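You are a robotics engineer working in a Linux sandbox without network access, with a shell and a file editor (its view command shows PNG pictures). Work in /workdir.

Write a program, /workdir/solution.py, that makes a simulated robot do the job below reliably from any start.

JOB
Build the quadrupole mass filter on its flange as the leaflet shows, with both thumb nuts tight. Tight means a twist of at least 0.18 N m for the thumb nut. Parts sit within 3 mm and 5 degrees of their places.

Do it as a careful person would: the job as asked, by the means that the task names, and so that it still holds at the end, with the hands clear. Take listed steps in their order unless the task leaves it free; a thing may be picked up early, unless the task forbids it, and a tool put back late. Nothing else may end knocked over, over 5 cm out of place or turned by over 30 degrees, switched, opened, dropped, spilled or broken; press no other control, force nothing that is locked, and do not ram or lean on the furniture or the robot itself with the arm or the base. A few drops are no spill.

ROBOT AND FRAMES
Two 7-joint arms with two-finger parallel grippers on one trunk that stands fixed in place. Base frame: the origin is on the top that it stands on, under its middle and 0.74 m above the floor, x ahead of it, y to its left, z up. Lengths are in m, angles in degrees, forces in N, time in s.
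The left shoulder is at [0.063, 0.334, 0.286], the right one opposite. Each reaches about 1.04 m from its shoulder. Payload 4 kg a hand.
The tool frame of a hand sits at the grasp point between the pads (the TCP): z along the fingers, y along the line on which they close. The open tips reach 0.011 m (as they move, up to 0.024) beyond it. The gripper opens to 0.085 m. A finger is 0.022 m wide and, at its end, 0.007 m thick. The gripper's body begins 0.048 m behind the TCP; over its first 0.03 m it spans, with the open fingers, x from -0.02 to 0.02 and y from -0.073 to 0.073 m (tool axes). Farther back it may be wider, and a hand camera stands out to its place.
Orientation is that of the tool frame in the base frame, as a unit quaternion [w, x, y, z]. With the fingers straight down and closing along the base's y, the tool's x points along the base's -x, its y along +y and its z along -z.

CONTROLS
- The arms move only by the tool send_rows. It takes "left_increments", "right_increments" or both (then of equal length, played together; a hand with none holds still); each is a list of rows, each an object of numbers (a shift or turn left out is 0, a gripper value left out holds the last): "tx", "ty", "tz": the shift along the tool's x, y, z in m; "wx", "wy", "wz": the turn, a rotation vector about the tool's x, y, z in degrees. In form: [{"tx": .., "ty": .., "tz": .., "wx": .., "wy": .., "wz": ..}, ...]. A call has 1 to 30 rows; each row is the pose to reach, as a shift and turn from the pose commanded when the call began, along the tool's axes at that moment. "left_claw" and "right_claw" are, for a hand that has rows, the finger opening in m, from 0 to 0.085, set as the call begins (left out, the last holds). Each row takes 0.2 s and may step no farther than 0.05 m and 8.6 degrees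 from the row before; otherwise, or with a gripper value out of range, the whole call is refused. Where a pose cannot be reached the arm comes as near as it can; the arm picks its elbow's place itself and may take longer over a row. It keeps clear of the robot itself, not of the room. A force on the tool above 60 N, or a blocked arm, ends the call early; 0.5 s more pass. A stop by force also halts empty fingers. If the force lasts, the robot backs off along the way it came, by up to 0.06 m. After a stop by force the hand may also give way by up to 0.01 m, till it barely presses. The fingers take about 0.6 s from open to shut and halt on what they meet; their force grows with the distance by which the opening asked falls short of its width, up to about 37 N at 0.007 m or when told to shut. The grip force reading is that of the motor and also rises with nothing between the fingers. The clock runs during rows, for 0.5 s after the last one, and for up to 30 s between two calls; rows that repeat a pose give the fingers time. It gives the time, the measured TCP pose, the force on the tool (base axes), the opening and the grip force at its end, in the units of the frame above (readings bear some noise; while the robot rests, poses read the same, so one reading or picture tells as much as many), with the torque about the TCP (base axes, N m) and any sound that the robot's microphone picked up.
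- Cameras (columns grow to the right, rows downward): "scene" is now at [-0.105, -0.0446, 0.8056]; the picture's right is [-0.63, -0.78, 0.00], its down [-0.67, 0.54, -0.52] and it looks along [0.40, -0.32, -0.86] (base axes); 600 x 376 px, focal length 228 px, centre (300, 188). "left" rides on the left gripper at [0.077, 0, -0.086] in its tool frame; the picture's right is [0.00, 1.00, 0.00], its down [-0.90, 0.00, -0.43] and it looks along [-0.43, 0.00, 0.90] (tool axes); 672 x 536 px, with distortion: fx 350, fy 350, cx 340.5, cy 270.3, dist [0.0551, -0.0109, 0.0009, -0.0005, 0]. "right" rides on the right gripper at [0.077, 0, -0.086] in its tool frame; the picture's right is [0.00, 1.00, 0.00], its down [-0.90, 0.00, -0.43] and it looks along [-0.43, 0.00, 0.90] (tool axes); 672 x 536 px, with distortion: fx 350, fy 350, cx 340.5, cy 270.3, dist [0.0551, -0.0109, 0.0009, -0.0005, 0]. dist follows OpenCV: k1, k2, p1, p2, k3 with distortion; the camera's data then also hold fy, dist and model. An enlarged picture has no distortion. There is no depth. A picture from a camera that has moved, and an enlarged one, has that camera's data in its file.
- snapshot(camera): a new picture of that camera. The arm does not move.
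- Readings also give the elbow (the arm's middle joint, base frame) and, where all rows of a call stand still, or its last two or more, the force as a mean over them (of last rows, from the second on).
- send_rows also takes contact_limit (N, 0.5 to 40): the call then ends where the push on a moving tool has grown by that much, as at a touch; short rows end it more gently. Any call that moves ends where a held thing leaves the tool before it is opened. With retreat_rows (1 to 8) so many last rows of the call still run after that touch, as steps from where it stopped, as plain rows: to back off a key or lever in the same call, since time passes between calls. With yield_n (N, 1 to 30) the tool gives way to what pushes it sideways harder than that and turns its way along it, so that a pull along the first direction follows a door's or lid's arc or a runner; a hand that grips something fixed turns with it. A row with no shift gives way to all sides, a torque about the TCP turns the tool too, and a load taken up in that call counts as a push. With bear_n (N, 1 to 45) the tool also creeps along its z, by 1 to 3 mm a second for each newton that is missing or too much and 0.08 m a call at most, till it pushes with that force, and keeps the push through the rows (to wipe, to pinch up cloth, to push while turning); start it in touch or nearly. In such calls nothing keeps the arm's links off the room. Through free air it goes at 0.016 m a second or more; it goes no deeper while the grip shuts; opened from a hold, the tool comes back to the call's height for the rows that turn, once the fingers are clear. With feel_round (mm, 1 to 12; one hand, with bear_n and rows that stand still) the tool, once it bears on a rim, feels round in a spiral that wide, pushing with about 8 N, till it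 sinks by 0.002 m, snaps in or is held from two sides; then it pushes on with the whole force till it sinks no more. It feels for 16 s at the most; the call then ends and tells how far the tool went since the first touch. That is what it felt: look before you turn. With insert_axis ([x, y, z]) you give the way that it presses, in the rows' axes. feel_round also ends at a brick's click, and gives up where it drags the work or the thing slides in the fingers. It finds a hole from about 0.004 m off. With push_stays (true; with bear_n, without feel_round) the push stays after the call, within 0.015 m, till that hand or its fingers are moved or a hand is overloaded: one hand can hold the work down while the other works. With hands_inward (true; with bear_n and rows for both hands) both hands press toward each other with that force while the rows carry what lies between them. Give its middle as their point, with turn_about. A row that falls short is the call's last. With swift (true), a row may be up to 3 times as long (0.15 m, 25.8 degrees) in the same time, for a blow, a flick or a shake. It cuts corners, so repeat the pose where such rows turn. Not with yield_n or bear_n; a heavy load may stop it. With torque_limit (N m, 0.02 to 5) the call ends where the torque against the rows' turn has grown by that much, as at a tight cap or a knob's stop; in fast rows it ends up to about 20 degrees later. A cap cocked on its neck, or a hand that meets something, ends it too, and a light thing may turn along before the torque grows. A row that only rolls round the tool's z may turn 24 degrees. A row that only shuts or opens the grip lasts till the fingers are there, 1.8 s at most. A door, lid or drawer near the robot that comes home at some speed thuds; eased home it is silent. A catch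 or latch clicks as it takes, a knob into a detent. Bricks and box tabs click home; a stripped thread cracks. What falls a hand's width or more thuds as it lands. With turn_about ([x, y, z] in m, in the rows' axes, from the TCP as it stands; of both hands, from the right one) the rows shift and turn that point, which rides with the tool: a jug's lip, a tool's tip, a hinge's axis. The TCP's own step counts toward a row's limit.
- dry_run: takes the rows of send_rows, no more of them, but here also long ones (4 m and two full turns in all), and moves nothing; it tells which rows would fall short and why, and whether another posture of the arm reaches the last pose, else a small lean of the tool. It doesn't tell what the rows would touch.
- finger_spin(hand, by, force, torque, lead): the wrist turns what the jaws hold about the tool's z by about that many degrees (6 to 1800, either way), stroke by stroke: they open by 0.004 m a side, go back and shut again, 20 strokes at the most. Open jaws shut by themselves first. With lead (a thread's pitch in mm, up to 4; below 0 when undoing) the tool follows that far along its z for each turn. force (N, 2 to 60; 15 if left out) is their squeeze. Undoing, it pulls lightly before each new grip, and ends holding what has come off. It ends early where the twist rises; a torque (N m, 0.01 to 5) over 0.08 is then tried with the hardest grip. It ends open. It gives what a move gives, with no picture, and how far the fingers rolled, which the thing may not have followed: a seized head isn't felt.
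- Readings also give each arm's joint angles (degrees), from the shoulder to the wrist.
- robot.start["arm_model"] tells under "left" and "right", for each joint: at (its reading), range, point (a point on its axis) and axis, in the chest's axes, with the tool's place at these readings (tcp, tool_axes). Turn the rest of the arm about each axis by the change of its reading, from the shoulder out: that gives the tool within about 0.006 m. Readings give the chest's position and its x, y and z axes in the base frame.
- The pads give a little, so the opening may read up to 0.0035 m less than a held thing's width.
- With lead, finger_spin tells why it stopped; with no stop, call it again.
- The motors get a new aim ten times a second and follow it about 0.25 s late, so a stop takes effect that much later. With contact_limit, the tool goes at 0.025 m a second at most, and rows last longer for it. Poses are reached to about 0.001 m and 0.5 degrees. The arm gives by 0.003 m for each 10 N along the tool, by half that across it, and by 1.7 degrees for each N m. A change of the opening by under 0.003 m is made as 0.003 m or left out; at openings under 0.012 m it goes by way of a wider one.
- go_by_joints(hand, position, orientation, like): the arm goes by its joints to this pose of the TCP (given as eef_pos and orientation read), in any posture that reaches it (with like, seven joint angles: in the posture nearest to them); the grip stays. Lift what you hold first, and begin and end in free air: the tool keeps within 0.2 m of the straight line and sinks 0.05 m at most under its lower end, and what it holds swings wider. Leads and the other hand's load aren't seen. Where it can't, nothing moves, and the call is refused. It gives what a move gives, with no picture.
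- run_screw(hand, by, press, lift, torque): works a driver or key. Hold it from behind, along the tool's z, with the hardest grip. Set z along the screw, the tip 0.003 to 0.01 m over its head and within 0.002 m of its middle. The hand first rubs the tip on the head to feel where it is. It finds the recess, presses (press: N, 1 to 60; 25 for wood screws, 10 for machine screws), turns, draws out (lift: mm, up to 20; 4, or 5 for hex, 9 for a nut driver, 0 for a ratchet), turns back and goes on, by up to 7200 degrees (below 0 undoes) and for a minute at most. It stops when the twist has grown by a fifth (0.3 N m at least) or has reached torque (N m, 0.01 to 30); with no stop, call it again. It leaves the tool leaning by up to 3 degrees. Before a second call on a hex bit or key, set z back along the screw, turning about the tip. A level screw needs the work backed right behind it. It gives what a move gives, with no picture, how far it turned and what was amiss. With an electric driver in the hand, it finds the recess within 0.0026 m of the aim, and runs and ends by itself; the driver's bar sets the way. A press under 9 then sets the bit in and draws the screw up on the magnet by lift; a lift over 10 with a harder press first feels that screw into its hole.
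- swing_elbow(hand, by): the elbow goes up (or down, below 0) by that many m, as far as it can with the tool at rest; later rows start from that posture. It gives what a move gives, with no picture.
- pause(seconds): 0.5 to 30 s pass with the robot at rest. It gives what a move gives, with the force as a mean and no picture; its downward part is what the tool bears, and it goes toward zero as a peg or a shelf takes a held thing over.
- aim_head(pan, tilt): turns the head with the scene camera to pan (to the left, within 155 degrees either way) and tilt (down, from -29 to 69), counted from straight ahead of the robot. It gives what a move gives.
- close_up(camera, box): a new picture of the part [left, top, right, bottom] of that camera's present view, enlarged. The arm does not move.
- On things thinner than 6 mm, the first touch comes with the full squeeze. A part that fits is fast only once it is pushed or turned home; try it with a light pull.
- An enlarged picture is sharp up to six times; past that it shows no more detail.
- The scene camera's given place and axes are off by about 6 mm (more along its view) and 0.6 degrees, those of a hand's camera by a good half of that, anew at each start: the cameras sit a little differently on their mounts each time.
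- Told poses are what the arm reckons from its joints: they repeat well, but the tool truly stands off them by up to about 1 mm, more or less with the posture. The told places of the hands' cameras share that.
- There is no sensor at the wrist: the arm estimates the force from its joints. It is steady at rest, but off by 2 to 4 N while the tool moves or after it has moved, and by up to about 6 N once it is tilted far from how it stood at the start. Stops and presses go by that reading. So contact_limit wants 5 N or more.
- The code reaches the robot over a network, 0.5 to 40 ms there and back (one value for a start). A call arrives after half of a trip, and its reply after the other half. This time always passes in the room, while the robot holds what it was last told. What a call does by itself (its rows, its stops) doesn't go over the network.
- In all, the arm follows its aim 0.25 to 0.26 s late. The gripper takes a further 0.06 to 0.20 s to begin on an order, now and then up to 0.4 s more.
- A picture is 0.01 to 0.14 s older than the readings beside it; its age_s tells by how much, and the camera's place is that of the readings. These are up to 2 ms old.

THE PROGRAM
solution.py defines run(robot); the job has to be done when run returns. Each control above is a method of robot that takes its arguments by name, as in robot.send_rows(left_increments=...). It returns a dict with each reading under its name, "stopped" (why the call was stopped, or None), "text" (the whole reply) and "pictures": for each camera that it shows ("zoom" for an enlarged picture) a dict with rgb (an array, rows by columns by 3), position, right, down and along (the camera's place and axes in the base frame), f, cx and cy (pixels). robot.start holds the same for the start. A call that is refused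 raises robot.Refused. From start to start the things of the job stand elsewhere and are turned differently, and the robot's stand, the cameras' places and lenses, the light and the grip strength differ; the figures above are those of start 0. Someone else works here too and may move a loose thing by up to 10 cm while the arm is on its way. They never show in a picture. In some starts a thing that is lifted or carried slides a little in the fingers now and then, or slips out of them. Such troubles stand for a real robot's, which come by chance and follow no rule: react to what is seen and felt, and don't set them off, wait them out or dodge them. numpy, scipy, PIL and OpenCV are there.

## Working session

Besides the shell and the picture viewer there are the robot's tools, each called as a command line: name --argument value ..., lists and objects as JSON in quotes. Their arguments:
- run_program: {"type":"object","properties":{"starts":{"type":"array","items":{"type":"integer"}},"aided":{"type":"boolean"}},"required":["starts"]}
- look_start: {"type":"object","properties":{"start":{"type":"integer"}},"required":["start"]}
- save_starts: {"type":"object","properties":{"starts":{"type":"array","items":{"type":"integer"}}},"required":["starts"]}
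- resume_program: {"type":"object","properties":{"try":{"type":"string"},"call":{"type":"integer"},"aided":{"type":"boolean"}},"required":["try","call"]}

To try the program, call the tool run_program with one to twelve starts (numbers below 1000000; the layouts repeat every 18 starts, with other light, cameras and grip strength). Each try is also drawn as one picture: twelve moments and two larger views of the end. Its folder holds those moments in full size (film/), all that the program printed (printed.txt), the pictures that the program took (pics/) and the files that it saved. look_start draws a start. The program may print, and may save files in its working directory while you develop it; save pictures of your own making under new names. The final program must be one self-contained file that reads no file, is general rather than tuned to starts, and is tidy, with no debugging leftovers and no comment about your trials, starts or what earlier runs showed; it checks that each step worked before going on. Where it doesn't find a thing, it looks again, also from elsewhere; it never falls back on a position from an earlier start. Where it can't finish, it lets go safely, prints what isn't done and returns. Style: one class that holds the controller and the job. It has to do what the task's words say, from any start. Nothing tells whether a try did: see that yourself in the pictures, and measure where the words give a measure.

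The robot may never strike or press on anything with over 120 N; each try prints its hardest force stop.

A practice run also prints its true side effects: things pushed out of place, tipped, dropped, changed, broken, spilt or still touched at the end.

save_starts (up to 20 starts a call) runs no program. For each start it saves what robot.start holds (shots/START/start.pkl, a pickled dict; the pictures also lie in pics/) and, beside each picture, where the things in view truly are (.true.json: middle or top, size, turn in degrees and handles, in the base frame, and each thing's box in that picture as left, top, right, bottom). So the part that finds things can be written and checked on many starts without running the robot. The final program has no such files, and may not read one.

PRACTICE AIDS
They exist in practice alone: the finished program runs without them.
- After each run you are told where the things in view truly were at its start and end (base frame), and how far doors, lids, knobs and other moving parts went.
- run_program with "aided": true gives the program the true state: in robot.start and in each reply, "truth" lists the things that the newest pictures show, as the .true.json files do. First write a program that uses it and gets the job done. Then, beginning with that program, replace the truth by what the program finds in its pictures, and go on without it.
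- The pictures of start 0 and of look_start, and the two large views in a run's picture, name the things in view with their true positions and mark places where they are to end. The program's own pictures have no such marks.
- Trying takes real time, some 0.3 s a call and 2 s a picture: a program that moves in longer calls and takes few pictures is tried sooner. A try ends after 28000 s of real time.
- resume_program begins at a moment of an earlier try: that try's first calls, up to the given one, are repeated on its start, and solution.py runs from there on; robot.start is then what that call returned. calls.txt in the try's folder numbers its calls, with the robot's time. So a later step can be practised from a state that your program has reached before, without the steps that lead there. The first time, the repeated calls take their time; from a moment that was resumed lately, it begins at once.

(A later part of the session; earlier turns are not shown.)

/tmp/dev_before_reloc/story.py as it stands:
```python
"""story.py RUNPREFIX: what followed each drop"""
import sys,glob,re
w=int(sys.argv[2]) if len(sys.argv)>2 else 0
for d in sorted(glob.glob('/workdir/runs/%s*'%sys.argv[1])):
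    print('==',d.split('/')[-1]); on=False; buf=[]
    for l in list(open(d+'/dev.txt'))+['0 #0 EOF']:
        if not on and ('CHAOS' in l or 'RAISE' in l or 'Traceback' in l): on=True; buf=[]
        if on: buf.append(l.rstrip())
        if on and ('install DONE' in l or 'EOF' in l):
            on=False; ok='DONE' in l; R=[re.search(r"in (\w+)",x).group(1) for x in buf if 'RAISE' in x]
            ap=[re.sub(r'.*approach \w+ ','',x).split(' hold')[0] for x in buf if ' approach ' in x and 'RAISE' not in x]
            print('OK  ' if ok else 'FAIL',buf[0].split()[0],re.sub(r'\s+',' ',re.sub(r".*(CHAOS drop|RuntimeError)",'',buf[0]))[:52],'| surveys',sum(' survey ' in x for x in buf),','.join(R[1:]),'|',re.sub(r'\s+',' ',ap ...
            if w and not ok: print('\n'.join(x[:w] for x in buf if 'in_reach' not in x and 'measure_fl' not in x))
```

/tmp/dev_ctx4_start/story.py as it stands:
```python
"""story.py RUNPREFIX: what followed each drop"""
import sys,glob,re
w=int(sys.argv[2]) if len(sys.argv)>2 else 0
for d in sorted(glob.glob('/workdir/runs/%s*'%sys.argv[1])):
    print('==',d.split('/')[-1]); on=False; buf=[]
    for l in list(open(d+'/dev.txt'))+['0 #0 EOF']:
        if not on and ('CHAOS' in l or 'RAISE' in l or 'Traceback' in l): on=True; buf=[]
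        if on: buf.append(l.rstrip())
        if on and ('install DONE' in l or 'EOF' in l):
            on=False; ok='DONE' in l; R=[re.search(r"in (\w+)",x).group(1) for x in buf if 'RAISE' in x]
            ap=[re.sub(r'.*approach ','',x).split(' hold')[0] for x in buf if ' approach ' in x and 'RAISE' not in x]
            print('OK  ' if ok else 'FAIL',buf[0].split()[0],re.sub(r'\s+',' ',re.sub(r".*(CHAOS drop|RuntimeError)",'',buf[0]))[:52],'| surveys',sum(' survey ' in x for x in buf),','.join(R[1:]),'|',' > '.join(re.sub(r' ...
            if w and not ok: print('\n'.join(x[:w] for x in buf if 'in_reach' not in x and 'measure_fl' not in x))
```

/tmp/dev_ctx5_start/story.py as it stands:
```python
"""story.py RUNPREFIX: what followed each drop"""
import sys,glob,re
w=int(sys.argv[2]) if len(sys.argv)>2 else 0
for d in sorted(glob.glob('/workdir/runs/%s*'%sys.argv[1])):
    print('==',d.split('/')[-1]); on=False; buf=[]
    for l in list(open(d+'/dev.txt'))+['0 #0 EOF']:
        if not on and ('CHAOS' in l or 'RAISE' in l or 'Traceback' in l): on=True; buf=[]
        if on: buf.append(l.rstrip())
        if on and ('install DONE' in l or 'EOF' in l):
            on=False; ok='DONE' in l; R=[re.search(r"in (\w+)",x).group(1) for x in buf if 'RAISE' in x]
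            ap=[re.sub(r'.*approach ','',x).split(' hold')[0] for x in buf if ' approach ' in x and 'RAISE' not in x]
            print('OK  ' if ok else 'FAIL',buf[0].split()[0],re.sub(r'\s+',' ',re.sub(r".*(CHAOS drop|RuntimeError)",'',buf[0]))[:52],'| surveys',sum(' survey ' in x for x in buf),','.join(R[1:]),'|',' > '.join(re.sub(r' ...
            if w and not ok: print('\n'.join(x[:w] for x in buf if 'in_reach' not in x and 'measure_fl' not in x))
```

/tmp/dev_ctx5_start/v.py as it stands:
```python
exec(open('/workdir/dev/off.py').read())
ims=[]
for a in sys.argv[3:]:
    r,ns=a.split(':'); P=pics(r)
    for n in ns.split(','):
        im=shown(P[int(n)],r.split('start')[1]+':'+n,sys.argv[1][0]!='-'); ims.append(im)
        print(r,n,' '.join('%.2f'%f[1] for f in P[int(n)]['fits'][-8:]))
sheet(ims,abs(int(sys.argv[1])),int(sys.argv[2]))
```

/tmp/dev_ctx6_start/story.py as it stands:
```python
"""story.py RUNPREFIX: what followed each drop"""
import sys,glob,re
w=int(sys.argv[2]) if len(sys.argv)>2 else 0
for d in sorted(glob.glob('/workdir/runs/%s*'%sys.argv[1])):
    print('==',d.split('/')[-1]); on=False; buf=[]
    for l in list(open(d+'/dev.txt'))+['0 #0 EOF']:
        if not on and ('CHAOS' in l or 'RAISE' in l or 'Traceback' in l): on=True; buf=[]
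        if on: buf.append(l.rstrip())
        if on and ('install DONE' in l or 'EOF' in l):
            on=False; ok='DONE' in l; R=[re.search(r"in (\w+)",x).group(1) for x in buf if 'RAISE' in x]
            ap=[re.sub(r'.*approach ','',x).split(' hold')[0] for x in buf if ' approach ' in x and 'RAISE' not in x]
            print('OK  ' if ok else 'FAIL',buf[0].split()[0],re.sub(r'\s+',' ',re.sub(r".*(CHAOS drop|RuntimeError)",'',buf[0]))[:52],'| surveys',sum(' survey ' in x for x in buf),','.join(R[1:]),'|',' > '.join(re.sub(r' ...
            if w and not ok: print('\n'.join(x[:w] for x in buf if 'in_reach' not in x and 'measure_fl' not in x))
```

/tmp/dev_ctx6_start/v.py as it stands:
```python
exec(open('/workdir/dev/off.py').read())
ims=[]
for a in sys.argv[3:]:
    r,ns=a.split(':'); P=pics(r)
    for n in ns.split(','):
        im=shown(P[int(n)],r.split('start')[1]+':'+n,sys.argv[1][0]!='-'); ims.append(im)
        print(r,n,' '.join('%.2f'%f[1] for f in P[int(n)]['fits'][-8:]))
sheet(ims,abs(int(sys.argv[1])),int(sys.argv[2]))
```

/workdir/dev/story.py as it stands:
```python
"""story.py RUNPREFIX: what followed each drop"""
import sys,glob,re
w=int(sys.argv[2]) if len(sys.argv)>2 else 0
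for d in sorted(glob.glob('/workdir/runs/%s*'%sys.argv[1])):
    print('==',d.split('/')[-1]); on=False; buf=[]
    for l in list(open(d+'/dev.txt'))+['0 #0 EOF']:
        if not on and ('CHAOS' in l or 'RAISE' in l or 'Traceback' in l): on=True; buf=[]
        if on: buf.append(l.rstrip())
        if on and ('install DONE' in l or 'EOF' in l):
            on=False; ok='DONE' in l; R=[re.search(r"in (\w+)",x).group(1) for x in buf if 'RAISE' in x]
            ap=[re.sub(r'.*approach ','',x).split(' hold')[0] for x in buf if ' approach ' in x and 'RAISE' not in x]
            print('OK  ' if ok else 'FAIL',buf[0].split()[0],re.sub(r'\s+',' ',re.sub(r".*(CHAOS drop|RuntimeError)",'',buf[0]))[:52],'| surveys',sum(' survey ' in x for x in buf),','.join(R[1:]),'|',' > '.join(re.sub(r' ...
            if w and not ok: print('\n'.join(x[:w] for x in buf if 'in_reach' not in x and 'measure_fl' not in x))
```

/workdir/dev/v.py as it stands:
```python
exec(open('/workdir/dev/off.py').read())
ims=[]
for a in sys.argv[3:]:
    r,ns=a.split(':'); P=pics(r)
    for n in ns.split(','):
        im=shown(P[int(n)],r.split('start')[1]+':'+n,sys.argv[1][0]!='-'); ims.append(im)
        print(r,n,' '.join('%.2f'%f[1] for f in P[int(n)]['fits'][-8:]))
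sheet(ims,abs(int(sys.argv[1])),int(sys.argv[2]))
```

```bash
cd /workdir; python3 dev/story.py 034 | cut -c1-210 | grep -v '^OK.*surveys [12]  |'; grep -v 'measure_fl\|in_reach' runs/034_start111/dev.txt | awk '$1+0>=80' | cut -c1-220 | head -40
```

```text
== 034_start100
OK   185.1  sleeve [ 345.6 -191.2 163.2] y120.2 t0.3 | surveys 0  | 
OK   232.5  sleeve [ 413.8 -189.4 162.5] y-165.1 t0.2 | surveys 0  | 
OK   326.2  rod [ 372.3 -182.5 180.4] y-149.7 t0.3 | surveys 0  | 
OK   390.8  rod [ 388.1 -182.1 129.2] y-179.8 t0.2 | surveys 0  | right rod [ 387.1 -181.6 43.1] y0.1 t0.4 lean 0 > right rod [ 387.4 -182. 43.2] y0.1 t0.6 lean 0
== 034_start101
OK   198.8  white collar [ 460.8 -160.3 167.1] y179.5 t0.2 | surveys 8 travel | NO WAY (1.6s) > NO WAY (1.5s) > DETOUR right white collar [ 541.5 -117.9 16.4] y5.0 t180.0 lean 132
OK   821.1  rod [ 569.3 -193. 179.8] y-146.7 t0.4 | surveys 0  | 
== 034_start102
OK   489.7  spacer [ 346.5 -190.8 162.9] y-165.1 t0.3 | surveys 0  | 
== 034_start103
OK   398.7  rod [ 503.5 -149. 179.3] y-165.1 t0.1 | surveys 4 check_grip | right rod [ 557.5 -220.2 6.4] y-128.5 t90.2 lean 72 > right rod [ 296.9 -297.3 6. ] y86.6 t90.0 lean 60
OK   571.1  rod [ 538.9 -172.9 135.3] y-125.2 t1.3 | surveys 4 enter | right rod [ 547.7 -260.1 6. ] y48.3 t89.8 lean 72 > right rod [ 463.3 -312.6 0. ] y-0.0 t4.5 lean 0
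OK   819.1  exit lens [ 146.5 -135.1 85.4] y46.8 t0.1 | surveys 4 take | left exit lens [ 166.1 -128.6 11.2] y69.2 t13.6 lean 0 > left exit lens [ 165.9 -129.2 11.5] y69.2 t13.7 lean -12
== 034_start104
OK   372.9  rod [ 388.6 -198.1 179.9] y-150.0 t0.2 | surveys 0  | right rod [ 388.7 -199. 43. ] y0.1 t1.1 lean 0
== 034_start105
OK   98.4  entrance lens [ 319.5 -150.2 179.4] y179.8 t0.4 | surveys 12 drag,drag | NO WAY (3.3s) > DETOUR left entrance lens [ 311.6 -131.4 -1.4] y31.2 t0.6 lean 0 > NO WAY (1.9s)
OK   595.4  rod [ 497.2 -162.8 180.2] y-164.6 t0.4 | surveys 14 carry_to_flange,play,take,take | left rod [ 508.4 -170.9 5.2] y-0.3 t60.9 lean 72 > right rod [ 555. -153.6 6.1] y-132.0 t90.1 lean 72 > right rod
== 034_start106
OK   180.4  sleeve [ 465. -190.9 179.7] y-142.4 t0.1 | surveys 4 travel | right sleeve [ 448.8 -188.2 7. ] y-7.5 t90.0 lean 60 > right sleeve [ 717.7 -191. 7.1] y0.0 t0.5 lean 0
OK   569.8  rod [ 489.9 -190. 160.3] y-111.4 t0.8 | surveys 6  | right rod [ 611.7 -343.9 6. ] y39.4 t89.7 lean 72
OK   712.7  spacer [ 655.1 -250.9 180.3] y-179.9 t0.2 | surveys 4  | DETOUR right spacer [ 628.2 -248.5 14.8] y11.6 t90.1 lean 72 > left spacer [ 297. -310.3 0. ] y-0.0 t0.1 lean 0
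== 034_start107
OK   402.6  rod [ 388.2 -198.5 179.4] y-150.0 t0.3 | surveys 0  | 
FAIL 470.7  rod [ 476.5 -273.8 181. ] y165.1 t0.3 | surveys 68 approach,approach,locate,approach,locate,approach,install | 
== 034_start108
OK   392.7  rod [ 601.3 -120.8 179.6] y-165.1 t0.2 | surveys 4 play | right rod [ 600.2 -121.4 6.9] y-0.0 t0.3 lean 0 > right rod [ 597.5 -129.9 43. ] y-103.4 t99.2 lean 60
OK   895.8  nut [ 497.3 -304.3 42.6] y-166.2 t98.2 | surveys 6 enter | right nut [ 471. -308.4 12.5] y47.8 t90.0 lean 48 > right nut [ 471.7 -308.1 8.1] y171.7 t40.2 lean 0
== 034_start109
OK   236.2  sleeve [ 671.3 -193.3 179.8] y-135.1 t0.1 | surveys 26 take,take,take,drag | right sleeve [ 607.3 -189.5 7. ] y38.1 t89.9 lean 72 > right sleeve [ 607.8 -189.5 7.6] y-141.9 t90.5 lean -72 > right sl
FAIL 1353.7  nut [ 568.1 -320. 118.6] y137.8 t90.0 | surveys 110 locate,locate,park,approach,park,locate,install | 
== 034_start110
OK   184.7  sleeve [ 346.4 -190. 163.9] y-149.9 t0.3 | surveys 0  | 
FAIL 533.7  exit lens [ 182.8 -166.5 180. ] y79.3 t0.1 | surveys 18 take,take,install | NO WAY (0.8s) > NO WAY (0.8s) > left exit lens [ 191.5 -170.7 13.5] y83.3 t14.0 lean 0
== 034_start111
FAIL 93.6  entrance lens [ 177.6 -149.8 115.8] y178.9 t0.5 | surveys 19 install | NO WAY (1.8s) > NO WAY (2.2s) > NO WAY (2.2s)
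  86.1 #60 approach left entrance lens [  55.4 -231.4   16.1] y-1.6 t0.5 lean 36 hold [33.  0.  3.] open 52 pic12 sup 0.92 ERR [-0.6 -0.4 -0.4] tt0 (1.7s)
  90.1 #63 take w 40.1 (0.0s)
  93.6 #66 CHAOS drop entrance lens [ 177.6 -149.8  115.8] y178.9 t0.5
  93.6 #67 SOUND ['heard: thud']
  96.1 #68 let_go at 130.2 F [-0.5, -1.6, -0.3]
  97.2 #69 RAISE in play RuntimeError('the entrance lens slipped out of the fingers')
 103.9 #74 survey pic13 at [ 207.9 -130.5  132.1] boards ['p', 'l']: entr [ 204 -127   12] t30 s0.64 TRUE [ 206 -127   12] t34 (2.6s)
 109.5 #77 examine pic14 [ 204.9 -127.5   12.6] -> [ 205.  -126.9   11.8] az83 t34.2 s0.63 ERR [-1.   0.1 -0.2] tt34 (0.4s)
 109.5 #77 approach NO WAY (1.8s)
 118.4 #80 play MISS left stopped in row 9 (left hand): the force on the too off [-0.5  0.3  8.4] F [-1.0, 2.3, 0.4] J [70.6, 46.8, -12.9, 92.2, 25.0, 51.7, -142.3] (0.0s)
 122.2 #81 play MISS left  off [  1.9   1.  -10.4] F [-1.8, 1.3, 3.9] J [65.6, 48.8, -11.9, 90.0, 25.5, 50.7, -136.7] (0.0s)
 123.2 #82 drag [ 205.  -126.9   11.8] -> [ 255.  -126.9   13.6] (0.4s)
 125.8 #85 survey pic15 at [ 255.  -126.9   13.6] boards ['p', 'l']: entr [ 212 -126   12] t28 s0.69 TRUE [ 213 -126   11] t29 (4.8s)
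 133.7 #88 examine pic16 [ 212.1 -126.6   12.8] -> [ 212.2 -126.3   12. ] az75 t30.3 s0.67 ERR [-0.8 -0.3  1. ] tt29 (0.7s)
 137.1 #91 survey pic17 at [ 116.3 -194.4   -0.1] boards ['p', 'l']: entr [ 211 -126   12] t29 s0.63 TRUE [ 213 -126   11] t29 (5.1s)
 143.4 #94 survey pic18 at [ 211.8 -126.9   12.6] boards ['p', 'l']: entr [ 211 -126   13] t30 s0.62 TRUE [ 213 -126   11] t29 (5.0s)
 151.4 #97 examine pic19 [ 212.  -126.9   13.2] -> [ 212.  -126.7   11.9] az75 t30.3 s0.60 ERR [-1.  -0.7  0.9] tt29 (0.8s)
 151.4 #97 approach NO WAY (2.2s)
 160.2 #100 play MISS left stopped in row 10 (left hand): the force on the to off [ 0.1 -0.1  9.1] F [1.1, -0.1, 1.7] J [57.9, 45.0, -21.4, 98.0, 22.9, 41.3, -90.7] (0.0s)
 163.9 #101 play MISS left  off [  0.   -0.3 -10.5] F [-0.7, 1.3, 4.8] J [54.4, 49.0, -21.1, 91.3, 22.8, 44.1, -85.3] (0.0s)
 165.0 #102 drag [ 212.  -126.7   11.9] -> [ 259.  -143.8   13.6] (0.4s)
 172.2 #106 survey pic20 at [ 259.  -143.8   13.6] boards ['p', 'l']: entr [ 214 -126   12] t26 s0.65 TRUE [ 215 -126   11] t29 (4.9s)
 181.0 #109 examine pic21 [ 214.3 -126.8   12.8] -> [ 214.1 -127.2   12.4] az73 t29.5 s0.60 ERR [-0.9 -1.2  1.4] tt29 (0.7s)
 186.0 #112 survey pic22 at [ 116.3 -195.     0.1] boards ['p', 'l']: entr [ 213 -127   12] t29 s0.65 TRUE [ 215 -126   11] t29 (5.2s)
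 192.5 #115 survey pic23 at [ 214.  -127.1   13. ] boards ['p', 'l']: entr [ 214 -126   12] t31 s0.69 TRUE [ 215 -126   11] t29 (5.0s)
 201.7 #118 examine pic24 [ 214.7 -126.4   12.3] -> [ 214.6 -126.5   11.8] az74 t29.5 s0.62 ERR [-0.4 -0.5  0.8] tt29 (0.7s)
 201.7 #118 approach NO WAY (2.2s)
 209.9 #121 play MISS left stopped in row 9 (left hand): the force on the too off [ 0.5 -0.7 10.6] F [-1.0, 0.8, 1.6] J [42.6, 53.9, -48.5, 97.0, 49.1, 52.9, 23.7] (0.0s)
 213.6 #122 play MISS left  off [ -2.1  -0.4 -11.9] F [-2.5, 0.7, 5.9] J [40.5, 57.4, -47.7, 90.8, 49.6, 54.5, 30.1] (0.0s)
 214.7 #123 drag [ 214.6 -126.5   11.8] -> [ 261.5 -143.6   13.5] (0.5s)
 220.8 #127 survey pic25 at [ 261.5 -143.6   13.5] boards ['p', 'l']: entr [ 225 -129   12] t31 s0.71 TRUE [ 226 -129   11] t28 (4.9s)
 229.8 #130 examine pic26 [ 225.3 -129.8   12.6] -> [ 225.2 -129.8   11.6] az72 t28.7 s0.68 ERR [-0.8 -0.8  0.6] tt28 (0.7s)
 234.2 #133 survey pic27 at [ 116.9 -194.7    0.2] boards ['p', 'l']:  TRUE [ 226 -129   11] t28 (4.8s)
 240.3 #136 survey pic28 at [ 220. -150.    0.] boards ['p', 'l']: entr [ 224 -129   12] t31 s0.70 TRUE [ 226 -129   11] t28 (5.2s)
 249.7 #139 examine pic29 [ 224.9 -129.6   12.3] -> [ 224.9 -129.7   11.4] az72 t28.6 s0.63 ERR [-1.1 -0.7  0.4] tt28 (0.7s)
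 249.7 #139 approach NO WAY (2.1s)
 258.0 #142 play MISS left stopped in row 10 (left hand): the force on the to off [ 0.5 -0.5  9.1] F [-0.3, 1.6, 1.2] J [42.6, 54.0, -47.1, 95.7, 48.0, 52.7, 26.0] (0.0s)
 261.7 #143 play MISS left  off [ -2.5  -0.1 -11.5] F [-2.1, 0.0, 4.0] J [40.5, 57.7, -46.4, 89.0, 48.0, 54.9, 32.7] (0.0s)
 264.2 #144 drag [ 224.9 -129.7   11.4] -> [ 271.9 -146.8   13.1] (0.4s)
 267.1 #147 survey pic30 at [ 271.9 -146.8   13.1] boards ['p', 'l']: entr [ 227 -130   12] t27 s0.67 TRUE [ 229 -130   11] t23 (4.5s)
```

```bash
cd /workdir; grep -v 'measure_fl\|in_reach\|survey' runs/034_start110/dev.txt | awk '$1+0>=530' | cut -c1-200 | head -34; python3 dev/v.py -4 480 034_start111:14,16,24,29 034_start110:$(grep examine runs/034_start110/dev.txt | tail -4 | sed 's/.*pic\([0-9]*\).*/\1/' | paste -sd,)
```

```text
 533.7 #387 CHAOS drop exit lens [ 182.8 -166.5  180. ] y79.3 t0.1
 533.7 #388 SOUND ['heard: thud']
 536.3 #389 let_go at 180.3 F [-0.3, -1.1, 0.3]
 537.4 #390 RAISE in play RuntimeError('the exit lens slipped out of the fingers')
 549.2 #397 examine pic97 [ 190.2 -168.6   13.6] -> [ 190.  -168.7   15.1] az179 t14.4 s0.65 ERR [-0.5  0.3  0.1] tt12 (1.6s)
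 549.2 #397 approach NO WAY (0.8s)
 555.9 #400 play MISS left stopped in row 9 (left hand): the force on the too off [-0.5 -0.1 10.3] F [-0.5, -0.1, 1.4] J [53.3, 52.3, -38.5, 90.2, 38.9, 51.7, -16.1] (0.0s)
 560.8 #402 drag [ 190.  -168.7   15.1] -> [ 198.7 -218.    16.7] (0.3s)
 572.5 #408 examine pic99 [ 190.5 -169.4   15.5] -> [ 190.4 -169.4   14.8] az-180 t13.0 s0.80 ERR [-1.  -0.4 -0.2] tt12 (0.9s)
 585.0 #414 examine pic101 [ 190.8 -169.4   14.8] -> [ 190.7 -169.5   15. ] az180 t14.2 s0.66 ERR [-0.7 -0.5 -0.1] tt12 (1.6s)
 585.0 #414 approach NO WAY (0.8s)
 594.1 #417 play MISS left stopped in row 10 (left hand): the force on the to off [-0.3  0.  10.7] F [0.2, -1.1, 0.7] J [38.5, 65.4, -62.3, 85.4, 48.3, 63.3, 73.3] (0.0s)
 597.8 #418 play MISS left  off [-2.7  1.1 -3.7] F [-3.0, 3.2, 8.9] J [43.9, 68.8, -61.3, 73.6, 47.3, 68.1, 77.6] (0.0s)
 599.0 #419 play MISS left  off [ 2.1 -1.2 -3.2] F [1.0, -1.1, -0.4] J [43.6, 66.6, -62.2, 72.6, 45.7, 70.3, 78.1] (0.0s)
 599.0 #419 drag [ 190.7 -169.5   15. ] -> [ 199.4 -218.8   16.5] (0.3s)
 609.9 #425 examine pic103 [ 190.8 -170.8   15.9] -> [ 190.8 -170.9   15. ] az-179 t13.1 s0.81 ERR [-0.7  0.1 -0.1] tt12 (0.8s)
 624.7 #431 examine pic105 [ 190.8 -170.8   16.1] -> [ 190.9 -170.9   15.3] az180 t14.4 s0.65 ERR [-0.6  0.1  0.2] tt12 (1.0s)
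 628.4 #434 approach left exit lens [ 191.5 -170.7   13.5] y83.3 t14.0 lean 0 hold [33.   0.   0.7] open 44 pic106 sup 0.66 0.66 0.66 0.22 0.22 0.22 ERR [-0.3  0.3 -0.1] tt12 (0.8s)
 631.7 #436 play MISS left stopped in row 6 (left hand): the force on the too off [-0.7  0.6  4.2] F [0.5, 0.1, 0.5] J [63.2, 48.2, -32.0, 99.7, 52.0, 50.0, -28.0] (0.0s)
 631.7 #436 RAISE in take RuntimeError('the fingers met something on their way to the exit lens')
 643.9 #443 examine pic108 [ 191.1 -171.1   13.3] -> [ 190.9 -171.2   15.7] az179 t14.5 s0.64 ERR [-0.6 -0.2  0.6] tt12 (0.8s)
 660.2 #452 examine pic111 [ 190.7 -170.7   16.9] -> [ 190.8 -170.7   15.2] az180 t14.3 s0.65 ERR [-0.7  0.3  0.1] tt12 (1.6s)
 675.5 #458 examine pic113 [ 190.7 -170.9   13.6] -> [ 190.8 -170.8   15.4] az179 t14.4 s0.64 ERR [-0.7  0.2  0.3] tt12 (1.5s)
 675.5 #458 approach NO WAY (0.7s)
 683.0 #461 play MISS left stopped in row 8 (left hand): the force on the too off [ 0.3  0.4 10.8] F [0.6, 0.3, 0.6] J [49.6, 55.5, -46.6, 89.6, 46.5, 55.9, 23.9] (0.0s)
 687.9 #463 drag [ 190.8 -170.8   15.4] -> [ 199.5 -220.1   16.9] (0.3s)
 697.4 #469 examine pic115 [ 190.8 -171.4   16.4] -> [ 190.7 -171.3   15. ] az-180 t13.1 s0.82 ERR [-0.8 -0.3 -0.1] tt12 (0.8s)
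 707.1 #475 examine pic117 [ 191.  -171.7   15.2] -> [ 191.  -171.6   15.6] az179 t14.6 s0.66 ERR [-0.5 -0.6  0.5] tt12 (1.6s)
 717.6 #481 examine pic119 [ 190.5 -171.3   13.7] -> [ 190.5 -171.3   15. ] az-179 t14.0 s0.67 ERR [-0.9 -0.3 -0. ] tt12 (1.4s)
 721.6 #484 approach left exit lens [ 191.8 -171.5   13.5] y83.3 t13.7 lean 0 hold [33.   0.   0.7] open 44 pic120 sup 0.66 0.66 0.66 0.27 0.27 0.27 ERR [-0.  -0.5 -0.1] tt12 (1.1s)
 725.4 #486 play MISS left stopped in row 7 (left hand): the force on the too off [-0.4  0.3  4. ] F [0.5, 0.1, 0.5] J [63.3, 47.8, -31.1, 100.1, 51.7, 48.7, -27.7] (0.0s)
 725.4 #486 RAISE in take RuntimeError('the fingers met something on their way to the exit lens')
 736.9 #493 examine pic122 [ 190.3 -171.7   16.5] -> [ 190.4 -171.7   15.5] az179 t14.6 s0.65 ERR [-1.1 -0.7  0.4] tt12 (1.6s)
 756.2 #502 examine pic125 [ 190.9 -171.2   13.8] -> [ 190.8 -171.3   15.1] az180 t14.2 s0.66 ERR [-0.7 -0.3  0. ] tt12 (1.6s)
034_start111 14 0.63 0.46 0.12 0.63
034_start111 16 0.67 0.39 0.18 0.67
034_start111 24 0.62 0.18 0.17 0.63
034_start111 29 0.63 0.22 0.18 0.62
034_start110 122 0.65 0.15 0.64 0.32 0.62 0.20 0.62 0.31
034_start110 125 0.66 0.26 0.65 0.37 0.62 0.28 0.62 0.31
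034_start110 127 0.65 0.23 0.65 0.34 0.62 0.27 0.62 0.30
034_start110 130 0.64 0.26 0.64 0.38 0.62 0.28 0.62 0.29
```

View /workdir/view/a.png

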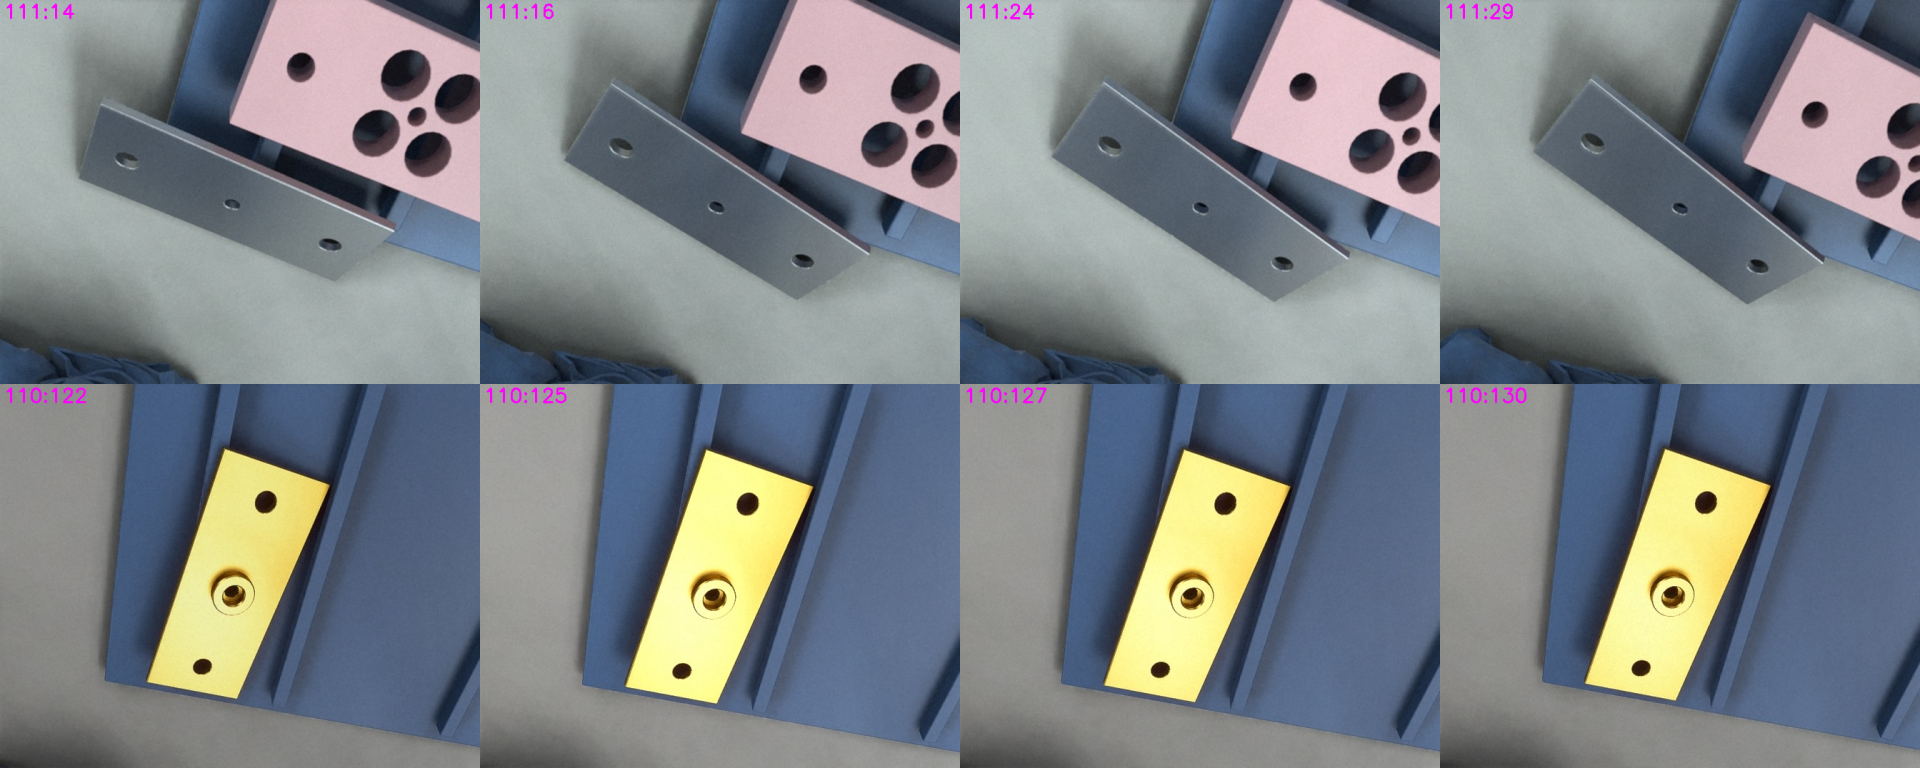

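```bash
cd /workdir; grep -v 'in_reach' runs/034_start101/dev.txt | awk '$1+0>=195 && $1+0<=380' | cut -c1-220 | head -50; echo; grep -v 'in_reach' runs/034_start106/dev.txt | grep -B5 -A3 'held up' | cut -c1-220
```

```text
 197.4 #132 measure_flange True [ 480.4 -190.8    0.1] y-0.4 t0.0 pic29 sup 0.82 (0.2s)
 198.8 #134 CHAOS drop white collar [ 460.8 -160.3  167.1] y179.5 t0.2
 198.8 #135 SOUND ['heard: thud']
 201.3 #136 let_go at 163.7 F [0.3, 0.6, 0.5]
 202.4 #137 RAISE in play RuntimeError('the white collar slipped out of the fingers')
 208.1 #141 measure_flange True [ 480.8 -190.2    0.2] y-0.4 t0.0 pic30 sup 0.60 (0.2s)
 215.7 #145 measure_flange True [ 481.  -190.7   -0. ] y-0.4 t0.0 pic32 sup 0.68 (0.2s)
 221.3 #149 measure_flange True [ 481.1 -190.6   -0. ] y-0.4 t0.0 pic34 sup 0.66 (0.2s)
 221.3 #150 inspect white collar None pic35 sup 0.08 0.08 0.07 0.08 0.06 0.07  (12.7s)
 228.3 #153 survey pic36 at [ 480.6 -190.4  171.7] boards ['p', 'l']: whit [ 495 -140   24] t180 s0.90 TRUE [ 495 -140   24] t180 (8.6s)
 240.6 #156 examine pic37 [ 495.4 -140.8   24.1] -> [ 495.4 -140.8   24.1] az60 t180.0 s0.90 ERR [ 0.4 -0.8  0.1] tt180 (0.9s)
 240.6 #156 approach NO WAY (1.6s)
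 254.3 #161 play MISS right stopped in row 11 (right hand): the force on the t off [-0.6  0.3  5.5] F [1.1, -0.7, 2.2] J [29.8, 40.4, 9.8, 100.0, -9.9, 40.4, -14.7] (0.0s)
 259.1 #163 play MISS right  off [-0.1 -0.1 -6. ] F [-3.8, -0.5, -3.1] J [24.9, 47.3, 10.0, 78.5, -9.2, 55.0, -13.1] (0.0s)
 259.1 #163 drag [ 495.4 -140.8   24.1] -> [ 595.4 -140.8   32.1] (0.5s)
 262.3 #165 play MISS right  off [ 3.4 -1.8  3.4] F [1.1, -1.0, -0.2] J [19.7, 17.1, 15.9, 102.6, -21.3, 61.2, -35.8] (0.0s)
 262.3 #167 measure_flange False [ 564.2 -203.1    0.1] y18.3 t0.0 pic39 sup 0.26 0.32 0.66 0.29 0.26 0.32 (1.3s)
 266.7 #170 measure_flange True [ 563.9 -203.2    0.4] y18.3 t0.0 pic40 sup 0.78 (0.2s)
 271.9 #174 measure_flange True [ 563.9 -203.2    0.5] y18.3 t0.0 pic42 sup 0.78 (0.2s)
 271.9 #175 inspect white collar None pic43 sup 0.10 0.08 0.09 0.08 0.08 0.08  (9.0s)
 279.1 #178 survey pic44 at [ 595.4 -140.8   32.1] boards ['p', 'l']: whit [ 588 -126   17] t154 s0.95 TRUE [ 589 -127   16] t153 (10.3s)
 292.3 #181 examine pic45 [ 588.3 -126.9   17.3] -> [ 588.4 -126.8   16.5] az-90 t153.7 s0.90 ERR [-0.6  0.2  0.5] tt153 (0.8s)
 296.6 #184 survey pic46 at [ 213.3 -189.8   -0.8] boards ['p', 'l']: whit [ 588 -126   16] t154 s0.90 TRUE [ 589 -127   16] t153 (6.1s)
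 296.6 #184 approach NO WAY (1.5s)
 310.7 #187 play MISS right stopped in row 9 (right hand): the force on the to off [0.4 0.  9.9] F [-0.6, 0.3, 2.1] J [20.7, 49.5, -0.3, 79.0, 0.2, 51.4, 24.0] (0.0s)
 314.4 #188 play MISS right  off [  2.7   0.1 -13.9] F [6.1, 0.7, 8.7] J [24.9, 42.0, -0.4, 100.5, 0.6, 36.8, 19.3] (0.0s)
 316.9 #189 play MISS right  off [-1.   0.2 -4.5] F [0.5, -0.4, 0.8] J [24.2, 28.4, -1.3, 90.3, 0.7, 61.2, 19.3] (0.0s)
 316.9 #189 drag [ 588.4 -126.8   16.5] -> [ 488.4 -126.8   25.4] (0.5s)
 320.4 #192 measure_flange True [ 564.3 -203.1    0.7] y18.3 t0.0 pic47 sup 0.84 (0.1s)
 325.9 #196 measure_flange True [ 563.8 -203.3    0.4] y18.3 t0.0 pic49 sup 0.77 (0.2s)
 331.9 #200 measure_flange True [ 564.2 -203.4    0.6] y18.3 t0.0 pic51 sup 0.77 (0.2s)
 331.9 #201 inspect white collar None pic52 sup 0.08 0.08 0.07 0.06 0.09 0.08  (11.0s)
 340.3 #204 survey pic53 at [ 488.4 -126.8   25.4] boards ['p', 'l']: whit [ 541 -117    8] t180 s0.93 TRUE  (8.5s)
 353.0 #207 examine pic54 [ 541.7 -117.7    8. ] -> [ 541.6 -117.7    8.1] az142 t179.9 s0.93  (0.8s)
 357.6 #210 survey pic55 at [ 213.3 -184.8    0.3] boards ['p', 'l']: whit [ 541 -117    8] t180 s0.93 TRUE  (5.6s)
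 368.9 #213 approach DETOUR right white collar [ 541.5 -117.9   16.4] y5.0 t180.0 lean 132 hold [33. -0.  5.] open 52 pic56 sup 0.92 0.92 0.92 0.93 0.93 0.93  (2.3s)
 373.4 #216 take w 39.9 (0.0s)
 375.6 #218 check_grip pic57 sup 0.91 0.93 0.93 in flange [ 4.8 88.4 51.9] y166.6 t179.9 ERR [0.  0.  0.6] tt180 (0.3s)

 224.9 #154 examine pic37 [ 481.1 -192.2   11.5] -> [ 480.5 -192.     7.5] az-7 t90.8 s0.69 ERR [0.5 0.  0.5] tt90 (1.7s)
 229.4 #157 approach right sleeve [ 448.8 -188.2    7. ] y-7.5 t90.0 lean 60 hold [ 0.  0. 36.] open 26 pic38 sup 0.67 0.67 0.67 ERR [ 0.6 -0.1  0. ] tt90 (1.0s)
 233.8 #160 take w 14.1 (0.0s)
 242.8 #165 measure_flange True [ 381.1 -190.2    0.3] y0.1 t0.0 pic39 sup 0.89 (0.2s)
 249.1 #168 play MISS right  off [-15.5  35.1  16.7] F [-2.8, 2.2, 0.9] J [33.8, -12.9, 5.3, 144.9, -1.6, 14.4, 1.6] (0.0s)
 249.1 #168 RAISE in travel RuntimeError('the right arm was held up on its way')
 250.3 #170 check_grip pic40 sup 0.51 0.82 0.83 in flange [-52.5  14.5 205.8] y-150.4 t26.5 ERR [ 0.6  0.2 -0.2] tt154 (0.4s)
 259.9 #173 play MISS right stopped in row 9 (right hand): the force on the to off [-0.2 -0.1  3. ] F [-1.3, 1.5, 1.8] J [97.8, 61.6, 25.4, 137.1, 28.5, 34.9, -165.8] (0.0s)
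 259.9 #173 let_go at 0.7 F [-1.3, 1.5, 1.8]
--
1270.9 #837 survey pic211 at [ 860. -150.    0.] boards ['p', 'l']: nut [ 736 -121   50] t86 s0.48 TRUE [ 346 -190  150] t0 (3.0s)
1275.3 #840 survey pic212 at [ 736.1 -121.8   50.1] boards ['p', 'l']: nut [ 616 -117   30] t98 s0.45 TRUE [ 346 -190  150] t0 (8.1s)
1285.1 #843 examine pic213 [ 616.9 -117.6   30.5] ->  (1.6s)
1288.8 #846 survey pic214 at [ 860. -320.    0.] boards ['p', 'l']:  TRUE [ 346 -190  150] t0 (1.5s)
1293.5 #848 play MISS left  off [ 2.  -0.5 17.8] F [1.6, -1.3, 18.1] J [8.6, 44.5, -28.4, 62.9, 29.6, 49.6, -16.9] (0.0s)
1293.5 #848 RAISE in travel RuntimeError('the left arm was held up on its way')
1294.6 #849 play MISS left  off [ -1.2   1.  -17.8] F [0.2, 0.0, -0.1] J [7.6, 44.3, -29.5, 60.7, 27.7, 52.3, -15.2] (0.0s)
1298.6 #852 survey pic215 at [ 376.4 -188.8  182.9] boards ['p', 'l']: nut [ 377 -174  151] t132 s0.51 TRUE [ 379 -178  147] t43 [ 346 -190  150] t0 (14.6s)
1316.2 #855 examine pic216 [ 377.8 -174.2  151.3] -> [ 378.  -177.3  151. ] az98 t42.8 s0.66 ERR [-1.   0.7  4. ] tt43 (2.1s)
```

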